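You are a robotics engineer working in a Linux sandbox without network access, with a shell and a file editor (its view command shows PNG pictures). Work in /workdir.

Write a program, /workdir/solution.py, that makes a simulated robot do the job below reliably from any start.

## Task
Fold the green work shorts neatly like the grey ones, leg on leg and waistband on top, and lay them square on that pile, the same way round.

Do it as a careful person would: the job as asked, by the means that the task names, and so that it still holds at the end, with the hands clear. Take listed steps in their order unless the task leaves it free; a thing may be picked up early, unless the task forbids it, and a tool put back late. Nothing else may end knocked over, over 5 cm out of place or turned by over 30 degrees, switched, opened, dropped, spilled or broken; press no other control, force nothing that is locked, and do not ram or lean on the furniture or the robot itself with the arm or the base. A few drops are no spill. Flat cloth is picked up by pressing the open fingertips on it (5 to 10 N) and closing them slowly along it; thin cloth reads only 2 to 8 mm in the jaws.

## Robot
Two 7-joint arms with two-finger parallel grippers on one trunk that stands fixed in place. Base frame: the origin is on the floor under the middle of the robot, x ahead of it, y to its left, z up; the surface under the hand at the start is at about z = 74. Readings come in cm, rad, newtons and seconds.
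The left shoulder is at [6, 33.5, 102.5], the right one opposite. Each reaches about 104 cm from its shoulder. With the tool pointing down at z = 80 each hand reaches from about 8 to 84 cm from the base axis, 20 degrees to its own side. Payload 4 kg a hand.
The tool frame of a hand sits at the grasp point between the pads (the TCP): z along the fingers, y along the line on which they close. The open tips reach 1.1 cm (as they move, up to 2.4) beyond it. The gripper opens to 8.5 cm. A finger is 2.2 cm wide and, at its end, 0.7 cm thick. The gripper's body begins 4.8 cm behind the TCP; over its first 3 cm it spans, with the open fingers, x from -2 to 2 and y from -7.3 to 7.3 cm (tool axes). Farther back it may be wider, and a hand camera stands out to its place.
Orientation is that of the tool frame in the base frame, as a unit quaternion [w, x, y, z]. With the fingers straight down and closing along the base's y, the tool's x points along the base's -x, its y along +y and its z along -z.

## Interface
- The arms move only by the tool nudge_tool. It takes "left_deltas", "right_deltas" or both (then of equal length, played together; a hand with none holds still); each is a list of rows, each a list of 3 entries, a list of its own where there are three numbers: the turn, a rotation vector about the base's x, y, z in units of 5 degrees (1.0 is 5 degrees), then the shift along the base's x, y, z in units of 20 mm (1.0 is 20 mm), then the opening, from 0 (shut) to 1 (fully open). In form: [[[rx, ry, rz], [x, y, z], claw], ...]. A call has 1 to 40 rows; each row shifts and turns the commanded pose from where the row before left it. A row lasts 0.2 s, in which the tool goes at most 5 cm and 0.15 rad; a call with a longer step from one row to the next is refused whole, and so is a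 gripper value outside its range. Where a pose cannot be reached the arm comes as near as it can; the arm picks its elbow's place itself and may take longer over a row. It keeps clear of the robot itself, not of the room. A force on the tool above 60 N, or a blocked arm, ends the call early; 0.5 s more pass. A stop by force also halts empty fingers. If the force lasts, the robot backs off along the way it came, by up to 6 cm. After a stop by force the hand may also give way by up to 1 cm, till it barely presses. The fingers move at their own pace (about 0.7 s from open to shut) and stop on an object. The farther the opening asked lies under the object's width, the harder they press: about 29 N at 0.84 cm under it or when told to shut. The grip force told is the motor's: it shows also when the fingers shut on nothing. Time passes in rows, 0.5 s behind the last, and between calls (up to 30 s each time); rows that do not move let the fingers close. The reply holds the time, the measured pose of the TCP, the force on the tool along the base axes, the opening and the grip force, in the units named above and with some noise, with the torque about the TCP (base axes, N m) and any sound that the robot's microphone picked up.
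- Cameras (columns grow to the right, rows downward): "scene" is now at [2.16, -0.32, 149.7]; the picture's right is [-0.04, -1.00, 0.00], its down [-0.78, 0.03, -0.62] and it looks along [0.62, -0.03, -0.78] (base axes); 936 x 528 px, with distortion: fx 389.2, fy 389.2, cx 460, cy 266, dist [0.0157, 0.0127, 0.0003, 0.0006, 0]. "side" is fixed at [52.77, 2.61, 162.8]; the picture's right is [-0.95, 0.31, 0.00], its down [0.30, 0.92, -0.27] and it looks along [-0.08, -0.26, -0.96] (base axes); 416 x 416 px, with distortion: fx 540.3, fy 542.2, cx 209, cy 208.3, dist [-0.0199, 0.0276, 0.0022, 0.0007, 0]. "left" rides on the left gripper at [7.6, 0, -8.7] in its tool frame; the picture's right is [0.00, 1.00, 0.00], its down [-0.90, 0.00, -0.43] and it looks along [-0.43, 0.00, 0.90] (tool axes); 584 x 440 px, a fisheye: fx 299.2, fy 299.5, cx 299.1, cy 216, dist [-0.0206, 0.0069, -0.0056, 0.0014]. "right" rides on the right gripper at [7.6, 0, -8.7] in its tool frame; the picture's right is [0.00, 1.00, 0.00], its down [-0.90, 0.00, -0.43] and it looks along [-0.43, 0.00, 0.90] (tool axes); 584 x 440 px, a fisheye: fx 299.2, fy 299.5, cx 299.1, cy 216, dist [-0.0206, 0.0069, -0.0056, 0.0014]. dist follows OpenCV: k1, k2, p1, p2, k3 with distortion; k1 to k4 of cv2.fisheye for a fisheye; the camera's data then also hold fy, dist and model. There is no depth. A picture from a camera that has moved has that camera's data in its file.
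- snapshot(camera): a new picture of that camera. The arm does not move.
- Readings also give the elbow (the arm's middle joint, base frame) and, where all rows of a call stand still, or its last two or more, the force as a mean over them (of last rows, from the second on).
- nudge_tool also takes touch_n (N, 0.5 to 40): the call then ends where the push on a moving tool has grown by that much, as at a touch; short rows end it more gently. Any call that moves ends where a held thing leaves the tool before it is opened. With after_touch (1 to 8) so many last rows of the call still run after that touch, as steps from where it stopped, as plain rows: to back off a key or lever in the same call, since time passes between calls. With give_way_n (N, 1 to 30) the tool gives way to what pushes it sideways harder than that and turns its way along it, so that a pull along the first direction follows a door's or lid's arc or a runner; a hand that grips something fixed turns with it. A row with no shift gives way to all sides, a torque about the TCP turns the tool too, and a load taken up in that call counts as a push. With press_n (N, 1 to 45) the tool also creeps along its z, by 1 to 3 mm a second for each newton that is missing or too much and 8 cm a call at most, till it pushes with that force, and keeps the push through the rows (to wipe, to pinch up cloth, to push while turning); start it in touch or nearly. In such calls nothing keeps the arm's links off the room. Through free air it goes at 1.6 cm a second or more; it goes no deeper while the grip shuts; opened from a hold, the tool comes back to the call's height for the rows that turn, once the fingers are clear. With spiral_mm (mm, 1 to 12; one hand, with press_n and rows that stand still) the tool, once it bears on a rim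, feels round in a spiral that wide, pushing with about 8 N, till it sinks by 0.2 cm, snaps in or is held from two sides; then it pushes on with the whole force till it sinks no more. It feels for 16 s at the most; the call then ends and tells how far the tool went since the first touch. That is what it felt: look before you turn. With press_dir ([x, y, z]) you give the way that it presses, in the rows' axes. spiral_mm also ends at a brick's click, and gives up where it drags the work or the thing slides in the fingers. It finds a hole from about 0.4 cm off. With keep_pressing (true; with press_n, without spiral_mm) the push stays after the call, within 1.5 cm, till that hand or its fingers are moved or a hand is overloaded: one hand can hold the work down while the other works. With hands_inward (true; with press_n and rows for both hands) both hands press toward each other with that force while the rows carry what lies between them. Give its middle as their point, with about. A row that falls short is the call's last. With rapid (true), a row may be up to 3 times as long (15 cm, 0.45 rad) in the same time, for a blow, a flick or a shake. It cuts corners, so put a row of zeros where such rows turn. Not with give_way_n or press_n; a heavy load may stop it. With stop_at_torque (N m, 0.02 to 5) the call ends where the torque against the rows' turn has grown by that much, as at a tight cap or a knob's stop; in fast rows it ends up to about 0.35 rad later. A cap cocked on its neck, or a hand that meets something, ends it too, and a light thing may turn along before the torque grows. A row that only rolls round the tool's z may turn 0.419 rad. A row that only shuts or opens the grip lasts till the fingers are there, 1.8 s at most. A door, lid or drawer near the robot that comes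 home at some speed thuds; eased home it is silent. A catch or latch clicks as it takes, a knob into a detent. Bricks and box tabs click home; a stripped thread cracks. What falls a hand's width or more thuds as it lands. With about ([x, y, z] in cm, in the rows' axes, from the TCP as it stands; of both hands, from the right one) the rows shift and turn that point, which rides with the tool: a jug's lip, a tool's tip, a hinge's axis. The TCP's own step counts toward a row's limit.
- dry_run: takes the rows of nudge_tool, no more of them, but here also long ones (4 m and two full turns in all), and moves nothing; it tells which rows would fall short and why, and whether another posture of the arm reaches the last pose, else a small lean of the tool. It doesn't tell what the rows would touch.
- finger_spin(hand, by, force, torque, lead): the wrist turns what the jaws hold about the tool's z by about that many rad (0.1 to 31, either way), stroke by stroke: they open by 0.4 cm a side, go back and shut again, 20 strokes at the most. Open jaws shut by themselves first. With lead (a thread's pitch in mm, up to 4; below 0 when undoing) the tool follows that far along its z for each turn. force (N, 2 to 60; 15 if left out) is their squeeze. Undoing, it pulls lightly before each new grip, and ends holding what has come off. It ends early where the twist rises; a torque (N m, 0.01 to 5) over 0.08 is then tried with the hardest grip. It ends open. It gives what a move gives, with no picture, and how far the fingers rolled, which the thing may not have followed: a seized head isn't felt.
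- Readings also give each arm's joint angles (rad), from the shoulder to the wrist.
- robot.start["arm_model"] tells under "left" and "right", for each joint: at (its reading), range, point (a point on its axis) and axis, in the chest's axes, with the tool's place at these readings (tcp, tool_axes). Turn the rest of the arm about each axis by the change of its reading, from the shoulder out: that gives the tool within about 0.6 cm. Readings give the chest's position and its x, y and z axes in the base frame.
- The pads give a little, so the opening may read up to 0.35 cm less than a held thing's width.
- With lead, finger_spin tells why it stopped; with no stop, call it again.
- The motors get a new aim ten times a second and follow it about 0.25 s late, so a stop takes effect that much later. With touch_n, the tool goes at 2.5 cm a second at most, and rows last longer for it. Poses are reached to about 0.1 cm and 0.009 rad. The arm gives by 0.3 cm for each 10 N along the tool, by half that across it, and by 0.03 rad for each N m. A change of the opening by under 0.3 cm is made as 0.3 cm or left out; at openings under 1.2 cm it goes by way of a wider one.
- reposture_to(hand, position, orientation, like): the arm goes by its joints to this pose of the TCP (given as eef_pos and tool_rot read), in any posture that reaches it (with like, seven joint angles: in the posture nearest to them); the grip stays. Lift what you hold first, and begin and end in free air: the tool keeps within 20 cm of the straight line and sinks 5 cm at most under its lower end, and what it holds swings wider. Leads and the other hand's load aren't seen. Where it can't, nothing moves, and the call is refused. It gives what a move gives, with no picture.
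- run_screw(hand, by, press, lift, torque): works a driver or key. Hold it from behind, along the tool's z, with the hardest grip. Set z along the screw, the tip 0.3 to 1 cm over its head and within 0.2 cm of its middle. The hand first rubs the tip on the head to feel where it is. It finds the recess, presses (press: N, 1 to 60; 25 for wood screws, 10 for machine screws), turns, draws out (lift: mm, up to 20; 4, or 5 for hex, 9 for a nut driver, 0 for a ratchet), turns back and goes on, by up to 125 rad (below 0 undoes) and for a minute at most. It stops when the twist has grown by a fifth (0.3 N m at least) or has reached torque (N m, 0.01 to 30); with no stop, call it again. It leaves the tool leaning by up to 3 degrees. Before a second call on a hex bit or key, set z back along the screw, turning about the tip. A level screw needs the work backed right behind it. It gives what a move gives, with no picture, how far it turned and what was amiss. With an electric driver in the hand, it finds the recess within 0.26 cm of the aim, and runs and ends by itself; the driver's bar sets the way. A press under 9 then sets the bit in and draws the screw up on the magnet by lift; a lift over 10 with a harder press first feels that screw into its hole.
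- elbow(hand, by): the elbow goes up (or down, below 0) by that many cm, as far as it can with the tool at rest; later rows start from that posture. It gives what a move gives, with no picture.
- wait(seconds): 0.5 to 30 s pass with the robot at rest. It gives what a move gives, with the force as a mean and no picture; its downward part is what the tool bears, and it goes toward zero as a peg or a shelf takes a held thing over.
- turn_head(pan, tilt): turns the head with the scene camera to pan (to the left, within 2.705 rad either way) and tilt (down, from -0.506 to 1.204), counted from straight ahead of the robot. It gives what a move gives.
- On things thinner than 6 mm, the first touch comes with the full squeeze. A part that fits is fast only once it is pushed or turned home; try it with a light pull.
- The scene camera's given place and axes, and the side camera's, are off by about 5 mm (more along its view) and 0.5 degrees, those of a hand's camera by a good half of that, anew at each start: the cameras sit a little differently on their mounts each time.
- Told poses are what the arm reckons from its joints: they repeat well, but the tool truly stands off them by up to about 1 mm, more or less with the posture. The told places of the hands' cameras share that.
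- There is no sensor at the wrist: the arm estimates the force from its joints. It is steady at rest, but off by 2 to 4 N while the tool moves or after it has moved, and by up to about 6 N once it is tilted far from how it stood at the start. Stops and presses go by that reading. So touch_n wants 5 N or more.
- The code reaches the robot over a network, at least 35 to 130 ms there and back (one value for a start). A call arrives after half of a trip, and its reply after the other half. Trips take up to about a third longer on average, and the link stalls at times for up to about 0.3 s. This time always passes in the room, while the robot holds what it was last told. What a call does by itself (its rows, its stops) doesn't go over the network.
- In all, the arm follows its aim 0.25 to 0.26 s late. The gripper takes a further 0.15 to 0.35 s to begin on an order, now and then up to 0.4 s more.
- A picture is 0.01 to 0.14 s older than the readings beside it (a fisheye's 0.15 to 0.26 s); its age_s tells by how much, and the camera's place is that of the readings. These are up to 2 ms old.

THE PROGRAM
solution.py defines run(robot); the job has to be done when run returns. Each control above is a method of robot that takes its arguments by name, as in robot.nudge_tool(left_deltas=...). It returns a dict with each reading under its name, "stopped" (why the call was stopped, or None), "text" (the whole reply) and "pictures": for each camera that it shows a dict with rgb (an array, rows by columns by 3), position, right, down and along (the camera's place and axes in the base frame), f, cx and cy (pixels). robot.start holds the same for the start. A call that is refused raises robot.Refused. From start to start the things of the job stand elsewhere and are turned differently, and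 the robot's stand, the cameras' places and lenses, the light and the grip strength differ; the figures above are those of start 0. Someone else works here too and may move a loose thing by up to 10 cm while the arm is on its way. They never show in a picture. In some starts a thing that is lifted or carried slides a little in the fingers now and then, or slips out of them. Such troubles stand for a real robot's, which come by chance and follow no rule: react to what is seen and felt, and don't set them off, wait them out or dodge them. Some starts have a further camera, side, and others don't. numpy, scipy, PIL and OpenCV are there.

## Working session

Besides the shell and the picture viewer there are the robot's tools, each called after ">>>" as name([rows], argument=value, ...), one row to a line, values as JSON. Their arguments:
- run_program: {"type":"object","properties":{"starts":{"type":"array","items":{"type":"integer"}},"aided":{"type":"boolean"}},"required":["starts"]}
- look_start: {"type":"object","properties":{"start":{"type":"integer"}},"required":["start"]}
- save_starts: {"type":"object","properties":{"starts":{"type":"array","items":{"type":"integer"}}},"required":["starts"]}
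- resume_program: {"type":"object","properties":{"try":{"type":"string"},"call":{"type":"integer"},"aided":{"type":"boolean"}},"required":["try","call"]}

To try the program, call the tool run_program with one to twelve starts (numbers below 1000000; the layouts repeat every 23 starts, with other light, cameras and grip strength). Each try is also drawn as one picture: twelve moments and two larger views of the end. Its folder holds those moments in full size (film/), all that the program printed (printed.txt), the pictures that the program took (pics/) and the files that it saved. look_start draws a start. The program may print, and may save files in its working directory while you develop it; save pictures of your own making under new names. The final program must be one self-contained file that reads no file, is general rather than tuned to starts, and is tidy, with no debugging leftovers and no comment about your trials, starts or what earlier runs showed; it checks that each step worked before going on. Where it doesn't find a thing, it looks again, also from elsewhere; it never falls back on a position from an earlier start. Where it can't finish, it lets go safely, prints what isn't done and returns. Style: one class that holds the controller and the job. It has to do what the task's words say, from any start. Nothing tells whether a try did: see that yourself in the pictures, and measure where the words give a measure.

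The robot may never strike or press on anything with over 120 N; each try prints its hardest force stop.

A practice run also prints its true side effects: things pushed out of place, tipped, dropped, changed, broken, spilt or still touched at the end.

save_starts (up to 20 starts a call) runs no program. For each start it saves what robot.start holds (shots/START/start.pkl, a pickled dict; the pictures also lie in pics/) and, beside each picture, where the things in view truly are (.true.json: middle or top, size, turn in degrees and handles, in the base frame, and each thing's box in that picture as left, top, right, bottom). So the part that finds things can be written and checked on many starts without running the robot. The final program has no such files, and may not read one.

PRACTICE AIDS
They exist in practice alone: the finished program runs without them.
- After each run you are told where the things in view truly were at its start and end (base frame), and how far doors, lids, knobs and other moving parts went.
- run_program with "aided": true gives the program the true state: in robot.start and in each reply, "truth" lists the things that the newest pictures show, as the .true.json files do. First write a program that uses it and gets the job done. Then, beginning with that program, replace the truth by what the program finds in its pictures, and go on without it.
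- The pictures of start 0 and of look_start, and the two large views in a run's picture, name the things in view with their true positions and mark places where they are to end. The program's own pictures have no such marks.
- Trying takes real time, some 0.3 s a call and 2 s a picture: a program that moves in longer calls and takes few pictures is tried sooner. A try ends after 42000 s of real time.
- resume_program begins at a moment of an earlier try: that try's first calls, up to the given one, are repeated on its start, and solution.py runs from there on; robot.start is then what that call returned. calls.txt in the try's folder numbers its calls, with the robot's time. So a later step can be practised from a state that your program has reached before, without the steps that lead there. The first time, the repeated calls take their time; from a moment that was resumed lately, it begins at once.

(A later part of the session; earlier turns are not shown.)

View /workdir/out/a.png

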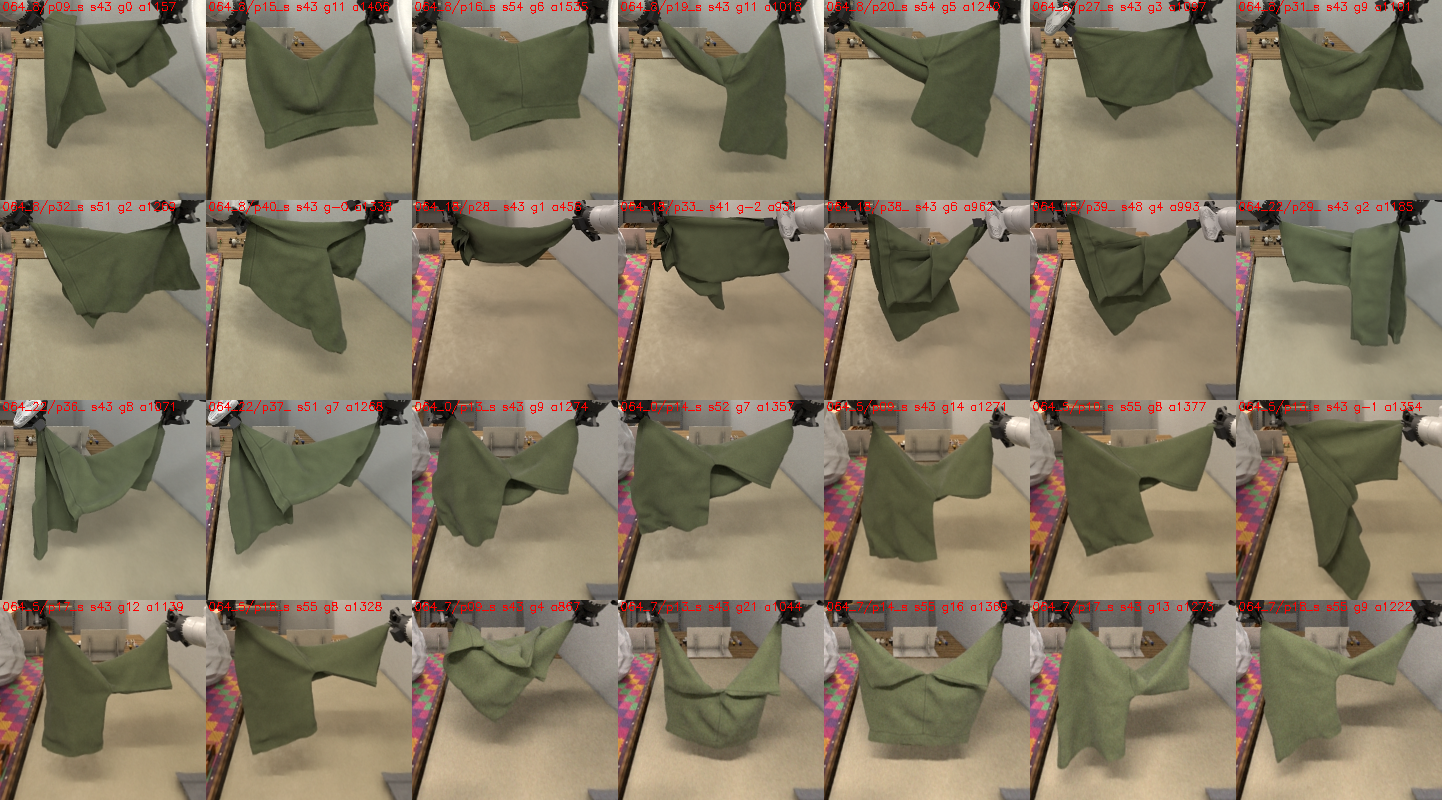

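```bash
cd /workdir; wc -l dev/src/*; cat dev/src/00_head.py dev/src/10_motion.py
```

```text
   88 dev/src/00_head.py
  332 dev/src/10_motion.py
  184 dev/src/20_sight.py
  179 dev/src/30_spread.py
  139 dev/src/40_fold.py
   37 dev/src/90_job.py
  959 total
"""Fold the green shorts like the grey ones and lay them square on their pile.

Lengths are in cm and angles in degrees, in the robot's base frame unless a name says otherwise.
"""
import collections
import contextlib
import itertools

import cv2
import numpy as np
from scipy.ndimage import map_coordinates
from scipy.optimize import least_squares
from scipy.spatial import cKDTree
from scipy.spatial.transform import Rotation

HANDS = ("left", "right")
OTHER = {"left": "right", "right": "left"}
SIDE = {"left": 1, "right": -1}
SHOULDER = {"left": np.array([6.0, 33.5, 102.5]), "right": np.array([6.0, -33.5, 102.5])}
UPPER_ARM, FOREARM = 42.0, 31.4
ARM = 72.7                      # longest way from shoulder to wrist that is used
WRIST_TO_TIP = 33.35            # wrist centre to the shut fingertips
TCP_TO_TIP = 2.4
JAW = 8.5                       # widest opening
TABLE = 74.0                    # height of the table top
PILE = 77.2                     # height of the top of the pile
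TRANSIT = 88.0                  # fingertips at this height pass over everything on the tables
SEAM = 44.0                     # span of hands that hold a side seam straight
WIDE = 8.0                      # opening from which a pinch gathers both legs
INSET = 2.3                     # way from the centre fold to the left hand's pinch
CELL = 0.2                      # grid of the top views

# One leg of the shorts as (way down from the waist, way out from the centre seam).
LEG = np.array([[0, 0], [0, 18.3], [4, 18.6], [14, 23.6], [26, 27.6], [34, 28.8], [45.5, 29.6], [45.5, 5], [30, 0]])
CORNER = {"left": (15, 23), "right": (29, -21)}     # where the lower leg's outer corners come to lie, from the crease


class ShortsFolder:
    """Controller and job.

    A pose is [x, y, z, heading, lean x, lean y]: the place of the shut fingertips, the direction
    in which the hand's camera stands out (the jaws close across it) and the way the fingers lean.
    A frame is (origin, yaw). A shape is the top view of a piece of cloth (see shape_of).
    """

    def __init__(self, robot):
        self.robot = robot
        self.reading = robot.start
        self.heading = {hand: self.away(hand, self.reading[hand + "_eef_pos"])
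                        - side * np.degrees(self.reading[hand + "_joint angles"][6]) for hand, side in SIDE.items()}
        self.opening = {hand: JAW for hand in HANDS}
        self.held = {}              # direction of the cloth in each hand's jaws from its heading; newest grip last
        self.table = None           # frame at the table's near left corner
        self.table_width = None
        self.pile = None            # measures of the pile (see measure_parcel)
        self.work = None            # frame on the free part of the table, square to it
        self.crease = None          # frame at the middle of the line on which leg is to be folded onto leg
        self.leg = None             # frame at the middle of the waist, with the first axis down the legs
        self.gaze = None
        self.tries = collections.Counter()      # how often each step has been begun

    # ---------------------------------------------------------------- geometry

    @staticmethod
    def unit(angle):
        return np.array([np.cos(np.radians(angle)), np.sin(np.radians(angle))])

    @staticmethod
    def bearing(vector):
        return float(np.degrees(np.arctan2(vector[1], vector[0])))

    @staticmethod
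    def wrap(angle, about=0.0):
        return (angle - about + 180) % 360 - 180 + about

    def out_of(self, frame, points):
        """Base coordinates of points given in a frame."""
        origin, yaw = frame
        return origin + np.asarray(points, float) @ np.array([self.unit(yaw), self.unit(yaw + 90)])

    def into(self, frame, points):
        """A frame's coordinates of points given in the base frame."""
        origin, yaw = frame
        return (np.asarray(points, float)[..., :2] - origin) @ np.array([self.unit(yaw), self.unit(yaw + 90)]).T

    def spot(self, frame, ahead, aside, height):
        return np.array([*self.out_of(frame, [ahead, aside]), height])

    # ------------------------------------------------------------------ motion

    @staticmethod
    def tilt_of(pose):
        return Rotation.from_rotvec(np.radians([pose[5], -pose[4], 0]))

    def turn_of(self, pose):
        return self.tilt_of(pose) * Rotation.from_euler("xz", [180, pose[3]], degrees=True)

    def axis_of(self, pose):
        return self.tilt_of(pose).apply([0, 0, -1])

    def pose_now(self, hand):
        w, x, y, z = self.reading[hand + "_tool_rot"]
        turn = Rotation.from_quat([x, y, z, w])
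        axis = turn.apply([0, 0, 1])
        lean = np.degrees(np.arccos(np.clip(-axis[2], -1, 1))) * self.unit(self.bearing(axis))
        pose = np.array([*(self.reading[hand + "_eef_pos"] + TCP_TO_TIP * axis), 0, *lean])
        pose[3] = self.wrap(self.bearing((self.tilt_of(pose).inv() * turn).apply([1, 0, 0])), self.heading[hand])
        return pose

    def away(self, hand, point):
        """Direction from a hand's shoulder to a point."""
        return self.bearing(np.asarray(point)[:2] - SHOULDER[hand][:2])

    @staticmethod
    def strain(hand, point, axes):
        """How awkward it is for an arm to have its fingertips at a point, for each direction of the fingers."""
        wrists = np.asarray(point) - WRIST_TO_TIP * axes - SHOULDER[hand]
        span = np.linalg.norm(wrists, axis=1)
        at_wrist, at_shoulder = (np.arccos(np.clip((span ** 2 + near ** 2 - far ** 2) / (2 * span * near), -1, 1))
                                 for near, far in ((FOREARM, UPPER_ARM), (UPPER_ARM, FOREARM)))
        bend = np.arccos(np.clip((axes * wrists).sum(1) / span, -1, 1)) - at_wrist
        steep = np.degrees(np.arcsin(wrists[:, 2] / span) + at_shoulder) - 78       # the elbow would flip over the shoulder
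        return np.where((span > ARM) | (span < 27) | (bend > 1.45), np.inf, 4 * steep.clip(0) + 8 * (span - ARM + 1.9).clip(0))

    def least_lean(self, hand, point, direction, preferred=0.0):
        """The lean toward a direction, nearest to the preferred one, that reaches a point; or None."""
        leans = np.arange(-60.0, 100.0)
        axes = np.column_stack([np.outer(np.sin(np.radians(leans)), self.unit(direction)), -np.cos(np.radians(leans))])
        cost = abs(leans - preferred) + self.strain(hand, point, axes)
        return leans[cost.argmin()] if cost.min() < np.inf else None

    def in_reach(self, hand, point, most=85.0):
        lean = self.least_lean(hand, point, self.away(hand, point))
        return lean is not None and lean <= most

    def pose_at(self, hand, point, heading, preferred=0.0):
        """The most upright pose in reach at a point."""
        direction = self.away(hand, point)
        lean = self.least_lean(hand, point, direction, preferred)
        if lean is None:
            raise RuntimeError(f"the {hand} hand cannot reach {np.round(point).tolist()}")
        return np.array([*point, heading, *(lean * self.unit(direction))])

    def pose_on(self, hand, point, heading, give=90.0, preferred=0.0, reverse=0.0):
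        """A pose with both fingertips level at a point, near a heading or (at a cost) its reverse: as
        far points need a lean, and that only goes across the jaws, the heading may give way."""
        direction, options = self.away(hand, point), []
        for change, flip in itertools.product(np.arange(-give, give + 1, 5.0), (0, 1)):
            turned = self.wrap(heading + change + 180 * flip, direction)
            lean = self.least_lean(hand, point, turned, preferred) if abs(turned - direction) < 110 else None
            if lean is not None and -35 <= lean <= 58:
                pose = np.array([*point, turned, *(lean * self.unit(turned))])
                pose[2] += 1.1 * abs(np.sin(np.radians(lean)))
                if self.clear_of_room(pose):
                    options.append((abs(lean - preferred) + 0.7 * abs(change) + 0.02 * abs(turned - direction) + reverse * flip, pose))
        if not options:
            raise RuntimeError(f"the {hand} hand cannot get at {np.round(point).tolist()}")
        return min(options, key=lambda option: option[0])[1]

    def gap_between(self, poses):
        """The least distance between the centre lines of the two arms, with their elbows up."""
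        lines = []
        for hand, pose in poses.items():
            shoulder, wrist = SHOULDER[hand], pose[:3] - WRIST_TO_TIP * self.axis_of(pose)
            span = np.linalg.norm(wrist - shoulder)
            pitch = (np.arcsin((wrist[2] - shoulder[2]) / span)
                     + np.arccos(min(1, (span ** 2 + UPPER_ARM ** 2 - FOREARM ** 2) / (2 * span * UPPER_ARM))))
            elbow = shoulder + UPPER_ARM * np.array([*np.cos(pitch) * self.unit(self.away(hand, wrist)), np.sin(pitch)])
            lines.append(np.vstack([np.linspace(a, b, 12) for a, b in ((shoulder, elbow), (elbow, wrist), (wrist, pose[:3]))]))
        return cKDTree(lines[0]).query(lines[1])[0].min()

    def clear_of_room(self, pose):
        """Whether the hand stays off the wall on the right and off the higher, crowded table on the left."""
        body = [[x, y, z] for x, half, depths in ((2, 7.3, (-7, -10)), (-2, 7.3, (-7, -10)), (10, 4.5, (-10, -13)),
                                                 (-4.5, 4.5, (-12, -20)), (0, 5, (0,)))
                for y in (-half, half) for z in depths]
        points = pose[:3] + self.turn_of(pose).apply(body)
        aside = self.into(self.table, points)[:, 1]
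        return bool(((aside < 0) | (points[:, 2] > TRANSIT - 1)).all() and aside.min() > -self.table_width)

    def nudge(self, rows, **options):
        try:
            self.reading = self.robot.nudge_tool(**{hand + "_deltas": part for hand, part in rows.items()}, **options)
        except self.robot.Refused as refusal:
            raise RuntimeError(f"a move was refused: {refusal}") from None
        for hand in rows:
            self.heading[hand] = self.pose_now(hand)[3]

    def move(self, paths, pace=4.7, rest=0, **options):
        """Take hands through poses, in step with each other, at most so many cm a row."""
        paths = {hand: np.atleast_2d(path) for hand, path in paths.items()}
        tracks = {hand: [self.pose_now(hand)] for hand in paths}
        for index, stride in enumerate(np.broadcast_to(pace, len(next(iter(paths.values()))))):
            count = 1
            for hand, path in paths.items():
                change = path[index] - tracks[hand][-1]
                lean = np.linalg.norm(change[4:])
                turn = np.radians(np.hypot(abs(change[3]) + 0.5 * lean, lean))
                count = max(count, (np.linalg.norm(change[:3]) + TCP_TO_TIP * np.radians(lean)) / stride, turn / 0.14)
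            for hand, path in paths.items():
                tracks[hand] += [self.drawn_in(hand, pose) for pose in np.linspace(tracks[hand][-1], path[index], int(np.ceil(count)) + 1)[1:]]
        tracks = {hand: track + track[-1:] * rest for hand, track in tracks.items()}
        done, length = 0, len(next(iter(tracks.values()))) - 1
        while done < length:
            last = length if length - done <= 40 else done + 20
            self.heading.update({hand: track[last][3] for hand, track in tracks.items()})
            self.nudge({hand: self.rows_of(hand, track[done:last + 1]) for hand, track in tracks.items()}, **options)
            self.check_hold()
            misses = np.max([np.linalg.norm(np.array(track)[done:last + 1, :3] - self.pose_now(hand)[:3], axis=1)
                             for hand, track in tracks.items()], axis=0)
            if self.reading["stopped"] and "touch_n" in options:
                return
            reached = last if misses[-1] < 1.5 else done + int(misses.argmin())
            if self.reading["stopped"] or reached == done or misses.min() > 5:
                raise RuntimeError(f"a move fell {misses[-1]:.0f} cm short ({self.reading['stopped']})")
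            done = reached
            if done < last:
                length += 1
                for hand, track in tracks.items():
                    self.heading[hand] = track[done][3]
                    track[done:done + 1] = np.linspace(self.pose_now(hand), track[done + 1], 3)[:2]

    def drawn_in(self, hand, pose):
        """A pose on the way, moved toward the shoulder if it is out of reach."""
        wrist = pose[:3] - WRIST_TO_TIP * self.axis_of(pose) - SHOULDER[hand]
        return pose - np.r_[wrist * max(0, 1 - ARM / np.linalg.norm(wrist)), 0, 0, 0]

    def rows_of(self, hand, track):
        turns = [self.turn_of(pose) for pose in track]
        places = [pose[:3] - TCP_TO_TIP * self.axis_of(pose) for pose in track]
        return [[(np.degrees((turns[i + 1] * turns[i].inv()).as_rotvec()) / 5).tolist(),
                 ((places[i + 1] - places[i]) / 2).tolist(), self.opening[hand] / JAW] for i in range(len(track) - 1)]

    def stay(self, hands, rows=1, **options):
        """Rows without motion, in which the jaws go to their opening or the hands press."""
        self.nudge({hand: [[[0, 0, 0], [0, 0, 0], self.opening[hand] / JAW]] * rows for hand in hands}, **options)

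    def check_hold(self):
        empty = [hand for hand in self.held if self.reading[hand + "_finger_gap"] < 0.09]
        for hand in empty:
            del self.held[hand]
        if empty:
            raise RuntimeError(f"the {empty[0]} hand has no cloth")

    @staticmethod
    def raised(pose, by):
        return pose + np.array([0, 0, by, 0, 0, 0])

    def travel(self, goals):
        """Take empty hands to poses, rising first where they are low."""
        paths = {}
        for hand, goal in goals.items():
            now = self.pose_now(hand)
            far = np.linalg.norm(goal[:2] - now[:2]) > 12
            start = self.raised(now, max(0, (TRANSIT if far else min(goal[2], TRANSIT)) - now[2]))
            paths[hand] = [self.pose_at(hand, start[:3], now[3]) if np.linalg.norm(now[4:]) > 3 else start, goal]
        self.move(paths)

    def release(self, hands):
        self.opening.update({hand: 5.0 for hand in hands})
        for hand in hands:
            self.held.pop(hand, None)
        self.stay(hands)

    def park(self):
        """Put the empty hands beside the place of work, out of the head camera's way."""
        points = {hand: self.spot(self.work, 2, 43 * SIDE[hand], 100) for hand in HANDS if hand not in self.held}
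        goals = {hand: self.pose_at(hand, point, self.away(hand, point)) for hand, point in points.items()
                 if np.linalg.norm(self.pose_now(hand)[:3] - point) > 3}
        if goals:
            self.travel(goals)
            self.untwist(goals)

    def untwist(self, hands):
        """Bring arms whose elbow has gone over or round the shoulder back to the plain posture."""
        for hand in hands:
            joints, place = self.reading[hand + "_joint angles"], self.reading[hand + "_eef_pos"]
            if joints[1] < 0 or abs(joints[2]) > 1.7 or abs(joints[4]) > 1.7:
                away = self.away(hand, place)
                first, last = -SIDE[hand] * np.radians([away, self.heading[hand] - away])
                try:
                    self.reading = self.robot.reposture_to(hand=hand, position=place, orientation=self.reading[hand + "_tool_rot"],
                                                           like=[float(first), 0.3, 0.0, 1.7, 0.0, 1.2, float(last)])
                except self.robot.Refused:
                    pass

    def look(self, name):
        """A camera's picture and data, with a mask of where its own fingers don't block its view."""
        camera = dict(self.robot.snapshot(camera=name)["pictures"][name])
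        camera["clear"] = np.ones(camera["rgb"].shape[:2], np.uint8)
        if name in HANDS:
            pose, inner = self.pose_now(name), self.reading[name + "_finger_gap"] / 2 - 0.3
            for spans in (((-1.3, 1.3), (inner, inner + 2.2), (0.2, -4)), ((-1.3, 1.3), (-inner, -inner - 2.2), (0.2, -4)),
                          ((-2, 2), (inner, 7.5), (-4, -7)), ((-2, 2), (-inner, -7.5), (-4, -7)), ((-2, 2), (-8, 8), (-6.5, -9))):
                corners = pose[:3] + self.turn_of(pose).apply(list(itertools.product(*spans)))
                cv2.fillConvexPoly(camera["clear"], cv2.convexHull(np.int32(self.project(camera, corners))), 0)
        return camera

    def turn_head(self, point):
        if self.gaze is None or np.linalg.norm(self.gaze - point) > 8:
            self.gaze = np.array(point)
            self.reading = self.robot.turn_head(pan=float(np.radians(self.bearing(point))),
                                                tilt=float(min(1.2, np.arctan2(149 - point[2], np.hypot(*point[:2])))))

    def overview(self, height=TABLE + 0.6):
        """The shorts as the head camera sees them."""
        for ahead, aside in ((20, -5), (25, -35), (45, 10)):
            middle = self.spot(self.work, ahead, aside, TABLE)
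            self.turn_head(middle)
            shape = self.shape_of(self.look("scene"), "green", middle, 65, height)
            if shape and shape["area"] > 100:
                return shape
        raise RuntimeError("the shorts are not in sight")

    def viewpoint(self, hand, point, heading, distance):
        """The most upright pose from which the hand's camera has a point in plain view."""
        options = []
        for lean in range(-45, 70, 3):
            pose = np.array([0, 0, 0, heading, *(lean * self.unit(self.away(hand, point)))])
            pose[:3] = point - self.turn_of(pose).apply([7.6 - 0.17 * distance, 0, distance - 11.1])
            strain = self.strain(hand, pose[:3], self.axis_of(pose)[None])[0] if self.clear_of_room(pose) else np.inf
            options.append((abs(lean - 6) + strain, pose))
        cost, pose = min(options, key=lambda option: option[0])
        if cost == np.inf:
            raise RuntimeError(f"the {hand} hand cannot look at {np.round(point).tolist()}")
        return pose

    def inspect(self, hand, colour, point, height, heading=None, radius=34):
        """A piece of cloth as a hand's camera sees it from above."""
        self.travel({hand: self.viewpoint(hand, [*point, height], self.away(hand, point) if heading is None else heading, 37)})
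        shape = self.shape_of(self.look(hand), colour, point, radius, height)
        if shape is None and colour == "green":
            raise RuntimeError("the shorts are not where they were")
        return shape

    # ------------------------------------------------------------------- grips

    @staticmethod
    def shortening(opening):
        """How much shorter the fingers are at an opening than when shut."""
        return TCP_TO_TIP + 3.28 - np.sqrt(5.72 ** 2 - (opening / 2 - 0.55) ** 2)

    def ground(self, point):
        """Height of what the fingers would land on at a point."""
        ahead, aside = self.into(self.pile["frame"], point)
        return PILE if -3 < ahead < self.pile["length"] + 3 and -3 < -aside < self.pile["width"] + 3 else TABLE

    def touch_pose(self, hand, point, heading, opening, height, **limits):
        """The pose in which open fingertips are at a height over the ground at a point."""
        pose = self.pose_on(hand, [*point, self.ground(point) + height], heading, **limits)
        pose[2] += self.shortening(opening) * self.axis_of(pose)[2]
        return pose

    def hover_over(self, pose):
        return self.raised(pose + np.r_[-10 * self.axis_of(pose), 0, 0, 0], 4)

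    def shut_on_cloth(self, poses, press=7.0):
        """Press open fingertips down and close them along the cloth."""
        self.move(poses, pace=4)
        self.stay(poses, 3 if max(pose[2] for pose in poses.values()) < PILE else 12, press_n=press, press_dir=[0, 0, -1])
        self.opening.update({hand: 0.0 for hand in poses})
        self.stay(poses, press_n=press, press_dir=[0, 0, -1])

    def pinch_tips(self, tips, opening=5.0, inside=1.6, **limits):
        """Take tips of the cloth, given for each hand as (point, way inward), after a close look."""
        def pose_for(hand, heading=None, give=90.0):
            point, inward = tips[hand]
            return self.touch_pose(hand, point + inside * self.unit(inward), inward + 180 if heading is None else heading,
                                   opening, 0.7, give=give, **limits)

        self.opening.update({hand: opening for hand in tips})
        unsure = list(tips)
        for _ in range(3):
            self.travel({hand: self.hover_over(pose_for(hand)) for hand in unsure})
            expected = {hand: tips[hand][0] for hand in unsure}
            tips.update({hand: self.tip_of(self.close_view(hand, point, 18), near=point, within=11) for hand, point in expected.items()})
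            self.note("tip", *[x for hand in unsure for x in (expected[hand], *tips[hand])])
            unsure = [hand for hand in unsure if np.linalg.norm(tips[hand][0] - expected[hand]) > 3.5]
            if not unsure:
                break
        poses = {hand: pose_for(hand) for hand in tips}
        poses.update({hand: pose_for(hand, self.heading[hand], 30) for hand in tips if abs(poses[hand][3] - self.heading[hand]) > 60})
        self.move({hand: self.raised(pose, 5) for hand, pose in poses.items()})
        self.shut_on_cloth(poses)
        self.held.update({hand: tips[hand][1] - pose[3] for hand, pose in poses.items()})
        self.check_hold()

    def close_view(self, hand, point, radius):
        """The part of the shorts that a hand's camera sees around a point."""
        shape = self.shape_of(self.look(hand), "green", point, radius, self.ground(point) + 0.6)
        if shape is None:
            raise RuntimeError("the cloth is not where it was")
        return shape

    def holding(self, hand, point, cloth, lean=0.0):
        """A pose at a point in which the cloth runs out of the jaws in a given direction."""
        direction = self.away(hand, point)
        heading = self.wrap(cloth - self.held[hand], self.wrap(self.heading[hand], direction))
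        return self.pose_at(hand, point, float(np.clip(heading, direction - 125, direction + 125)), lean)

    def bar(self, frame, ahead, aside, height, span, rise=0.0):
        """Places for both hands, a span apart across a frame, the right one higher by a rise;
        they come back from a given distance ahead as far as their reach needs."""
        half = np.sqrt(span ** 2 - rise ** 2) / 2
        for shortened in np.arange(ahead, ahead - 60, -1.0):
            points = {hand: self.spot(frame, shortened, aside + side * half, height - side * rise / 2) for hand, side in SIDE.items()}
            if all(self.in_reach(hand, point) for hand, point in points.items()):
                return points
        raise RuntimeError("the hands cannot both reach the place")

    def carry(self, stations, back=0.0, leans=None, **options):
        """Move what both hands hold through places. The cloth leaves each pair of jaws toward the
        other hand, turned back toward the robot by a given angle."""
        self.move({hand: [self.holding(hand, points[hand], self.bearing(points[OTHER[hand]] - points[hand]) - side * back,
                                       leans[hand] if leans else 0.0) for points in stations]
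                   for hand, side in SIDE.items()}, **options)

    def span(self):
        return float(np.linalg.norm(self.pose_now("left")[:3] - self.pose_now("right")[:3]))
```

```bash
cd /workdir; cat dev/src/20_sight.py
```

```text
    # ------------------------------------------------------------------- sight

    @staticmethod
    def project(camera, points):
        """Pixels at which a camera sees points."""
        offset = np.asarray(points, float) - np.asarray(camera["position"])
        x, y, z = (offset @ np.asarray(camera[axis]) for axis in ("right", "down", "along"))
        k = list(camera.get("dist", [0] * 5))
        if camera.get("model") == "fisheye":
            radius = np.maximum(np.hypot(x, y), 1e-9)
            angle = np.arctan2(radius, z)
            scale = angle * np.polyval([*k[3::-1], 1], angle ** 2) / radius
            u, v = x * scale, y * scale
        else:
            a, b = x / np.maximum(z, 1e-3), y / np.maximum(z, 1e-3)
            r2 = np.minimum(a * a + b * b, 9)
            scale = np.polyval([k[4], k[1], k[0], 1], r2)
            u = a * scale + 2 * k[2] * a * b + k[3] * (r2 + 2 * a * a)
            v = b * scale + k[2] * (r2 + 2 * b * b) + 2 * k[3] * a * b
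        return np.stack([camera["cx"] + camera["f"] * u, camera["cy"] + camera.get("fy", camera["f"]) * v], -1)

    @staticmethod
    def colours(camera):
        """Masks of table top, green and grey. A camera's colour cast shifts all hues alike, so the
        table's hue is found as the one from which the other two lie at their known distances."""
        red, green, blue = np.log(cv2.GaussianBlur(camera["rgb"].astype(np.float32), (0, 0), 1.0) + 2).transpose(2, 0, 1)
        tint, cool, lit = red + blue - 2 * green, blue - red, green > np.log(40)
        counts = np.histogram2d(tint[lit], cool[lit], 200, [[-1, 1], [-1, 1]])[0]
        common = np.log1p(cv2.GaussianBlur(counts, (0, 0), 2.0) / 10)
        score = (2 * common + np.roll(common, 25, 0) + np.roll(common, (-11, -21), (0, 1)))[76:99, 48:100]
        best = (np.array(np.unravel_index(score.argmax(), score.shape)) + [76.5, 48.5]) / 100 - 1
        tint, cool = tint - best[0], cool - best[1]
        beige = (abs(tint) < 0.06) & (abs(cool) < 0.08) & lit
        light = green - np.median(green[beige] if beige.any() else green)
        return {"table": beige & (light > -0.45),
                "green": (tint < -0.11) & (tint > -0.55) & (abs(cool) < 0.25) & (green > np.log(22)),
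                "grey": (tint > 0.02) & (cool > 0.11) & (light < 0.1)}

    def sample(self, camera, image, points):
        """An image's values at a grid of points in space."""
        pixels = np.clip(self.project(camera, points), -10, 1e4).astype(np.float32)
        return cv2.remap(image.astype(np.float32), pixels[..., 0], pixels[..., 1], cv2.INTER_LINEAR)

    def top_view(self, camera, image, corner, size, height, cell=CELL):
        """An image resampled on a level plane; rows run along x and columns along y from a corner."""
        steps = np.arange(0, size, cell)
        x, y = np.meshgrid(corner[0] + steps, corner[1] + steps, indexing="ij")
        return self.sample(camera, image, np.dstack([x, y, np.full_like(x, height)])), np.dstack([x, y])

    @staticmethod
    def largest(mask):
        """The largest blob of a mask, with its holes filled, and its outline as (row, column)."""
        mask = cv2.morphologyEx(mask.astype(np.uint8), cv2.MORPH_OPEN, np.ones((3, 3), np.uint8))
        outlines = cv2.findContours(mask, cv2.RETR_EXTERNAL, cv2.CHAIN_APPROX_NONE)[0]
        if not outlines:
            return mask, np.zeros((0, 2))
        outline = max(outlines, key=cv2.contourArea)
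        return cv2.drawContours(np.zeros_like(mask), [outline], -1, 1, -1), outline[:, 0, ::-1].astype(float)

    def shape_of(self, camera, colour, centre, radius, height):
        """Top view of the largest thing of a colour on the table around a centre, or None."""
        corner = np.asarray(centre[:2], float) - radius
        view, grid = self.top_view(camera, self.colours(camera)[colour], corner, 2 * radius, height)
        ahead, aside = self.into(self.table, grid).transpose(2, 0, 1)
        mask, outline = self.largest((view > 0.5) & (ahead > -3) & (aside < 0.5) & (aside > 2.5 - self.table_width))
        if mask.sum() * CELL ** 2 < 6:
            return None
        depth = cv2.distanceTransform(mask, cv2.DIST_L2, 5) - cv2.distanceTransform(1 - mask, cv2.DIST_L2, 5)
        hidden = np.uint8(self.top_view(camera, camera["clear"], corner, 2 * radius, height)[0] < 0.5)
        hidden[[0, -1]] = hidden[:, [0, -1]] = 1
        seen = cv2.dilate(hidden, np.ones((5, 5), np.uint8))[tuple(np.int32(outline).T)] == 0
        if seen.sum() < 10:
            return None
        return {"corner": corner, "cells": grid[mask > 0], "edge": corner + outline[seen] * CELL,
                "cover": grid[(mask | hidden) > 0], "area": mask.sum() * CELL ** 2,
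                "depth": cv2.GaussianBlur(np.float64(depth) * CELL, (0, 0), 1.0)}

    @staticmethod
    def depth_in(shape, points):
        """How far points lie inside a shape (below 0: outside)."""
        return map_coordinates(shape["depth"], ((np.atleast_2d(points) - shape["corner"]) / CELL).T, order=1, mode="nearest")

    def tip_of(self, shape, direction=None, near=None, within=np.inf):
        """A sharp tip of a shape as (point, way inward): the one that stands out in a direction,
        the one near a point, or the sharpest of all."""
        edge, cells = shape["edge"], shape["cover"]
        around = cKDTree(cells)
        score = -30 * around.query_ball_point(edge, 2.9, return_length=True) * CELL ** 2 / (np.pi * 2.9 ** 2)
        if direction is not None:
            score += edge @ self.unit(direction)
        if near is not None:
            distance = np.linalg.norm(edge - near, axis=1)
            if distance.min() > within:
                raise RuntimeError("the cloth is not where it was")
            score -= np.where(distance > within, np.inf, 0.7 * distance)
        point = edge[score.argmax()]
        return point, self.bearing(cells[around.query_ball_point(point, 3.0)].mean(0) - point)

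    def silhouette(self):
        """The hanging shorts as the head camera sees them: cells as (way down from the hands, way
        to the left of their middle), in the upright plane through the hands."""
        hands = [hand for hand in HANDS if hand in self.held]
        tips = np.array([self.pose_now(hand)[:3] for hand in hands])
        middle = tips.mean(0)
        across = self.bearing(tips[0] - tips[1]) if len(tips) == 2 else self.bearing(middle) + 90
        self.turn_head(middle - [0, 0, 32])
        camera, cell = self.look("scene"), 0.5
        down, aside = np.meshgrid(np.arange(-4, 80, cell), np.arange(-45, 45, cell), indexing="ij")
        points = middle + np.dstack([aside[..., None] * self.unit(across), -down])
        mask, _ = self.largest(self.sample(camera, self.colours(camera)["green"], points) > 0.5)
        cells = np.column_stack([down[mask > 0], aside[mask > 0]])
        for hand, offset in zip(hands, (tips[:, :2] - middle[:2]) @ self.unit(across)):
            if (np.linalg.norm(cells - [0, offset], axis=1) < 16).sum() * cell ** 2 < 15:
                del self.held[hand]
                raise RuntimeError(f"the shorts don't hang from the {hand} hand")
        return cells

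    def edge_line(self, points, direction):
        """Direction and one point of the straight line along which most of the points lie."""
        if len(points) < 10:
            raise RuntimeError("the folded shorts have no straight edge")
        dx, dy, x, y = cv2.fitLine(np.float32(points), cv2.DIST_HUBER, 0.3, 0.01, 0.01).ravel()
        return (self.bearing([dx, dy]) - direction + 90) % 180 - 90 + direction, np.array([x, y], float)

    def find_table(self, cameras):
        """Take the frame and width of the table under the green shorts from pictures; tell whether they show them."""
        corner, cell = np.array([0.0, -130.0]), 0.5
        top, green = np.max([[self.top_view(camera, masks[colour], corner, 240, TABLE, cell)[0] for colour in ("table", "green")]
                             for camera, masks in zip(cameras, map(self.colours, cameras))], axis=0) > 0.5
        solid, heap = (cv2.morphologyEx(np.uint8(mask), cv2.MORPH_OPEN, np.ones((11, 11), np.uint8)) for mask in (top | green, green))
        parts = cv2.connectedComponents(solid)[1]
        part = np.bincount(parts[self.largest(heap)[0] > 0], minlength=1).argmax()
        mask, outline = self.largest(parts == part)
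        if part == 0 or mask.sum() * cell ** 2 < 4000:
            return False
        edge = corner + outline * cell
        turns = np.arange(-45, 45, 0.5)
        piles = [sum((np.bincount(np.int32(axis - axis.min())) ** 2).sum() for axis in self.into((0, yaw), edge).T)
                 for yaw in turns]
        yaw = turns[np.argmax(piles)]
        ahead, aside = self.into((0, yaw), edge).T
        front = ahead < np.percentile(ahead, 3) + 80
        sides = []
        for values in (ahead[front], -aside[front], aside[front]):
            values = values[values < np.percentile(values, 2) + 25]
            mode = values.min() + np.convolve(np.bincount(np.int32(values - values.min())), [1, 1]).argmax()
            on_line = values[abs(values - mode) < 2]
            if len(on_line) * cell < 25:
                return False
            sides.append(np.median(on_line))
        self.table = (self.out_of((0, yaw), [sides[0], -sides[1]]), yaw)
        self.table_width = -sides[1] - sides[2]
        return 90 < self.table_width < 110

    def measure_parcel(self, shape, yaw=None):
        """Measures of folded shorts: a frame at the corner where their two folds meet, with the
        first axis toward the waistband, and their length and width. Without a yaw to start from,
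        the gap between waistband and hems tells which way round they lie."""
        edge = shape["edge"]
        if yaw is None:
            yaw = min(cv2.minAreaRect(np.float32(edge))[2] + np.arange(4) * 90,
                      key=lambda turn: (edge @ self.unit(turn - 45)).max() - shape["cells"].mean(0) @ self.unit(turn - 45))
        for _ in range(3):
            ahead, aside = self.into((0, yaw), edge).T
            along, across = (ahead - ahead.min()) / np.ptp(ahead), (aside.max() - aside) / np.ptp(aside)
            side_yaw, side = self.edge_line(edge[(across < 0.25) & (abs(along - 0.5) < 0.36)], yaw)
            fold_yaw, fold = self.edge_line(edge[(along < 0.25) & (abs(across - 0.46) < 0.33)], yaw + 90)
            yaw = (side_yaw + fold_yaw - 90) / 2
        frame = (self.out_of((0, yaw), [fold @ self.unit(yaw), side @ self.unit(yaw + 90)]), self.wrap(yaw))
        ahead, aside = self.into(frame, edge).T
        band = (ahead > 0.7 * ahead.max()) & (aside < -2.5) & (aside > -14)
        return {"frame": frame, "length": float(np.median(ahead[band])) if band.any() else 0.0,
                "width": float(-np.percentile(aside, 2)), "skew": fold_yaw - 90 - side_yaw}

    def fit_leg(self, shape, frame):
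        """Fit one leg's outline to a shape, from a first guess of its frame. Gives the frame and,
        for each stretch of the outline, how far inside the shape its points lie."""
        stretches = [np.linspace(a, b, 3 + int(np.linalg.norm(a - b) / 1.5))[1:-1] for a, b in zip(LEG, np.roll(LEG, -1, 0))]
        points = np.vstack(stretches)
        fit = least_squares(lambda p: self.depth_in(shape, self.out_of((p[:2], p[2]), points)),
                            [*frame[0], frame[1]], loss="soft_l1", f_scale=0.5, x_scale=[1, 1, 2])
        frame = (fit.x[:2], fit.x[2])
        return frame, [self.depth_in(shape, self.out_of(frame, stretch)) for stretch in stretches]
```

```bash
cd /workdir; cat dev/src/30_spread.py
```

```text
    # ------------------------------------------------------------------ survey

    def survey(self):
        """Find the table and the pile, and choose the place of work."""
        cameras = [self.robot.start["pictures"]["scene"]]
        self.move({hand: self.pose_at(hand, [38, 41 * side, 96], 20 * side) for hand, side in SIDE.items()})
        self.untwist(HANDS)
        for point in ([55, -14, TABLE], [50, -40, TABLE], [55, 15, TABLE], [35, -50, TABLE]):
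            self.turn_head(np.array(point))
            cameras.append(self.look("scene"))
            if self.find_table(cameras):
                break
        else:
            raise RuntimeError("the table with the shorts is not in sight")
        self.measure_pile(*self.out_of(self.table, [[23, 25 - self.table_width], [50, 30 - self.table_width], [25, -45]]))
        self.crease = self.choose_crease()
        ahead, aside = self.into(self.table, self.crease[0])
        self.work = (self.out_of(self.table, [min(ahead, 14), aside]), self.table[1])
        self.note("work", self.into(self.table, self.crease[0]), self.crease[1] - self.table[1], self.runway(self.crease)[1],
                  "pile", self.into(self.table, self.pile["frame"][0]), self.pile["frame"][1] - self.table[1])
        return self.take_corner

    def measure_pile(self, *places):
        """Look for the pile at places with the right hand's camera, and measure it from right above."""
        self.opening["right"] = JAW
        for middle in places:
            for _ in range(4):
                shape = self.inspect("right", "grey", middle, PILE, self.table[1])
                if shape is None or shape["area"] < 200:
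                    break
                expected, middle = middle, shape["cells"].mean(0)
                if np.linalg.norm(middle - expected) < 5:
                    self.pile = self.measure_parcel(shape)
                    return
        raise RuntimeError("the pile is not in sight")

    def runway(self, crease):
        """The line along which the shorts are trailed onto the table, as a frame at its near end,
        and its length. It runs at a slant, which draws the hem of the lower leg out sideways."""
        frame, steps = (self.out_of(crease, [-9, 0]), crease[1] - 28), np.arange(60.0)
        distances = [np.linalg.norm(self.out_of(frame, np.column_stack([steps, np.full_like(steps, side * SEAM / 2)]))
                                    - SHOULDER[hand][:2], axis=1) for hand, side in SIDE.items()]
        return frame, steps[np.max(distances, axis=0) < 97].max(initial=0)

    def choose_crease(self):
        """The frame in which the spread shorts are on the free table and best within reach."""
        pile = self.into(self.table, self.pile["frame"][0])[1]

        def score(crease):
            ends = {hand: self.out_of(crease, [-9, 21 * side]) for hand, side in SIDE.items()}
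            waist, hem = (self.into(self.table, self.out_of(crease, points)) for points in ([[0, 23], [18, 23]], [[0, -23], [30, -25]]))
            margins = [waist[0, 0] - 5, hem[0, 0] - 5, *(-6 - waist[:, 1]), *(hem[:, 1] - pile), (self.runway(crease)[1] - 46) / 3,
                       *((end[0] - 20) / 2 for end in ends.values()),
                       *((np.linalg.norm(end - SHOULDER[hand][:2]) - 22) / 2 for hand, end in ends.items()),
                       (99 - np.linalg.norm(self.out_of(crease, [30, -23]) - SHOULDER["right"][:2])) / 2]
            return -np.exp(-np.array(margins)).sum()

        return max(((self.out_of(self.table, [ahead, pile / 2 + aside]), self.table[1] + turn)
                    for turn in range(0, 21, 2) for ahead in range(6, 24) for aside in range(-8, 1)), key=score)

    # --------------------------------------------------------------- spreading

    def take_corner(self):
        """Take the sharpest tip of the shorts that is easy to get at, however they lie; with the
        left hand unless they are on the pile's side. Later tries go deeper into the cloth."""
        self.park()
        middle = self.overview(TABLE + 3)["cells"].mean(0)
        hand = "left" if self.into(self.pile["frame"], middle)[1] > 0 and self.in_reach("left", [*middle, TABLE], 35) else "right"
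        shape = self.inspect(hand, "green", middle, self.ground(middle) + 0.7, radius=40)
        ahead, aside = self.into(self.table, shape["edge"]).T
        easy = (ahead > 2) & (aside < -7) & (np.linalg.norm(shape["edge"] - SHOULDER[hand][:2], axis=1) < 96)
        if easy.any():
            shape["edge"] = shape["edge"][easy]
        deeper = 2 if self.ground(middle) == PILE else (self.tries["take_corner"] - 1) % 3
        self.pinch_tips({hand: self.tip_of(shape)}, opening=4.2 + deeper, inside=0.9 + 1.5 * deeper)
        return self.take_lowest

    def hang(self, hand, wanted):
        """Let the shorts hang from one hand over the place in the frame of work that is nearest to
        the wanted one and in reach of both hands; gives that place and how far down they hang."""
        def cost(place):
            own, other = (np.linalg.norm(self.out_of(self.work, place) - SHOULDER[name][:2]) for name in (hand, OTHER[hand]))
            return np.linalg.norm(np.subtract(place, wanted)) + 20 * max(0, own - 90, other - 90)

        if OTHER[hand] in self.held:
            self.release([OTHER[hand]])
        self.park()
        now, place = self.pose_now(hand), min(itertools.product(range(0, 33, 2), range(-14, 13, 2)), key=cost)
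        top = self.holding(hand, self.spot(self.work, *place, 146), self.work[1] - 90 * SIDE[hand])
        rise = self.pose_at(hand, [*(now[:2] + top[:2]) / 2, max(now[2] + 5, 108)], now[3])
        self.move({hand: [self.pose_at(hand, now[:3] + [0, 0, 5], now[3]), rise, top] if now[2] < 120 else top}, rest=2)
        return place, self.silhouette()[:, 0].max()

    def trail(self, hand, places):
        """Take one hand through places in the frame of work, with the cloth trailing behind it."""
        points = [self.spot(self.work, *place) for place in places]
        behind = self.bearing(points[0] - points[-1])
        self.move({hand: [self.holding(hand, point, behind) for point in points]}, pace=4.2)
        return behind

    def take_lowest(self):
        """Let the shorts hang from the newest grip, trail their lowest tip on the table and take it."""
        if self.tries["take_lowest"] % 6 == 0:
            return self.put_down
        hand = list(self.held)[-1]
        (ahead, start), length = self.hang(hand, (32, -14 * SIDE[hand]))
        end, touch = min(start + 38 * SIDE[hand], 27), min(TABLE + length + 3, 143)
        behind = self.trail(hand, [(ahead, start, touch), ((ahead + 10) / 2, (start + end) / 2, touch - 13),
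                                   (8, end, max(touch - 34, 92))])
        self.pinch_tips({OTHER[hand]: self.tip_of(self.overview(), (behind + self.wrap(self.work[1] - 90 * SIDE[hand], behind)) / 2)})
        return self.stretch

    def stretch(self):
        """Draw the two tips apart: their distance and the way the shorts hang tell which corners they are."""
        self.move({hand: self.raised(self.pose_now(hand), 4) for hand in HANDS})
        self.carry([self.bar(self.work, 26, 0, 135, span) for span in (34, SEAM - 1)], pace=[4.7, 1.5], rest=2)
        sag, left, right = self.drape()
        if sag < 4.5:
            if max(left, right) > 42 and min(left, right) < 33:
                return self.turn_over if left > right else self.hand_over
            return self.take_lowest
        self.carry([self.bar(self.work, 26, 0, 135, min(SEAM - 2 + sag, 55))], pace=1.5, rest=2)
        sag, left, right = self.drape()
        if sag < 3:
            return self.take_lowest
        if min(left, right) > 33:
            return self.take_waist
        if max(left, right) > 37:
            return self.take_apex if left > right else self.hand_over
        return self.take_lowest

    def drape(self):
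        """How far the cloth sags between the hands, and how far it hangs down left and right of the middle."""
        cells = self.silhouette()
        depths = [cells[abs(cells[:, 1]) < 4, 0].min(initial=50)]
        depths += [cells[abs(cells[:, 1] - aside) < 2, 0].max(initial=0) for aside in (13, -13)]
        self.note("drape", self.span(), *depths, len(cells) / 4)
        return depths

    def lay_roughly(self, hand):
        """Trail what hangs between the hands onto the table, where a hand can reach its far end, and free that hand."""
        span, nearest = self.span() - 2, 8 - self.into(self.table, self.work[0])[0]
        end, yaw = min(((self.out_of(self.work, [ahead, 23]), self.work[1] - slant)
                        for slant in range(0, 50, 5) for ahead in np.linspace(4, nearest, 4)),
                       key=lambda frame: max(97, np.linalg.norm(self.spot(frame, 40, -13, TABLE) - SHOULDER[hand])))
        self.carry([self.bar((end, yaw + share * (self.work[1] - yaw)), ahead, -span / 2, height, span)
                    for share, ahead, height in ((0, 30, 133), (0, 40, 123), (0, 36, 115), (0.5, 15, 95), (1, 0, 83))], pace=4.2)
        self.release([hand])

    def take_apex(self):
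        """Held by a waist corner (left) and the far hem corner, the shorts hang in a point: the other hem corner."""
        self.lay_roughly("right")
        self.pinch_tips({"right": self.tip_of(self.overview(), self.work[1])}, opening=5.5, inside=1.8)
        return self.stretch

    def take_waist(self):
        """Held by both hem corners, the shorts hang with the waist down."""
        self.lay_roughly("left")
        self.pinch_tips({"left": self.tip_of(self.overview(), self.work[1] + 30)})
        return self.stretch

    def put_down(self):
        """Let the shorts sink onto the free table in a heap, for a fresh start."""
        hand = list(self.held)[-1]
        place, _ = self.hang(hand, (24, 0))
        self.trail(hand, [(*place, 135), (10, 4, TABLE + 5)])
        self.release([hand])
        return self.take_corner

    def hand_over(self):
        """The right hand has a waist corner: lay it down for the left hand."""
        (ahead, aside), length = self.hang("right", (32, -4))
        self.trail("right", [(ahead, aside, min(TABLE + length, 143)), (min(ahead, 22), 12, 110), (14, 4, 92), (6, -8, TABLE + 1.5)])
        corner = self.pose_now("right")[:2]
        self.release(["right"])
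        self.park()
        self.pinch_tips({"left": self.tip_of(self.overview(), near=corner, within=10)})
        return self.take_lowest
```

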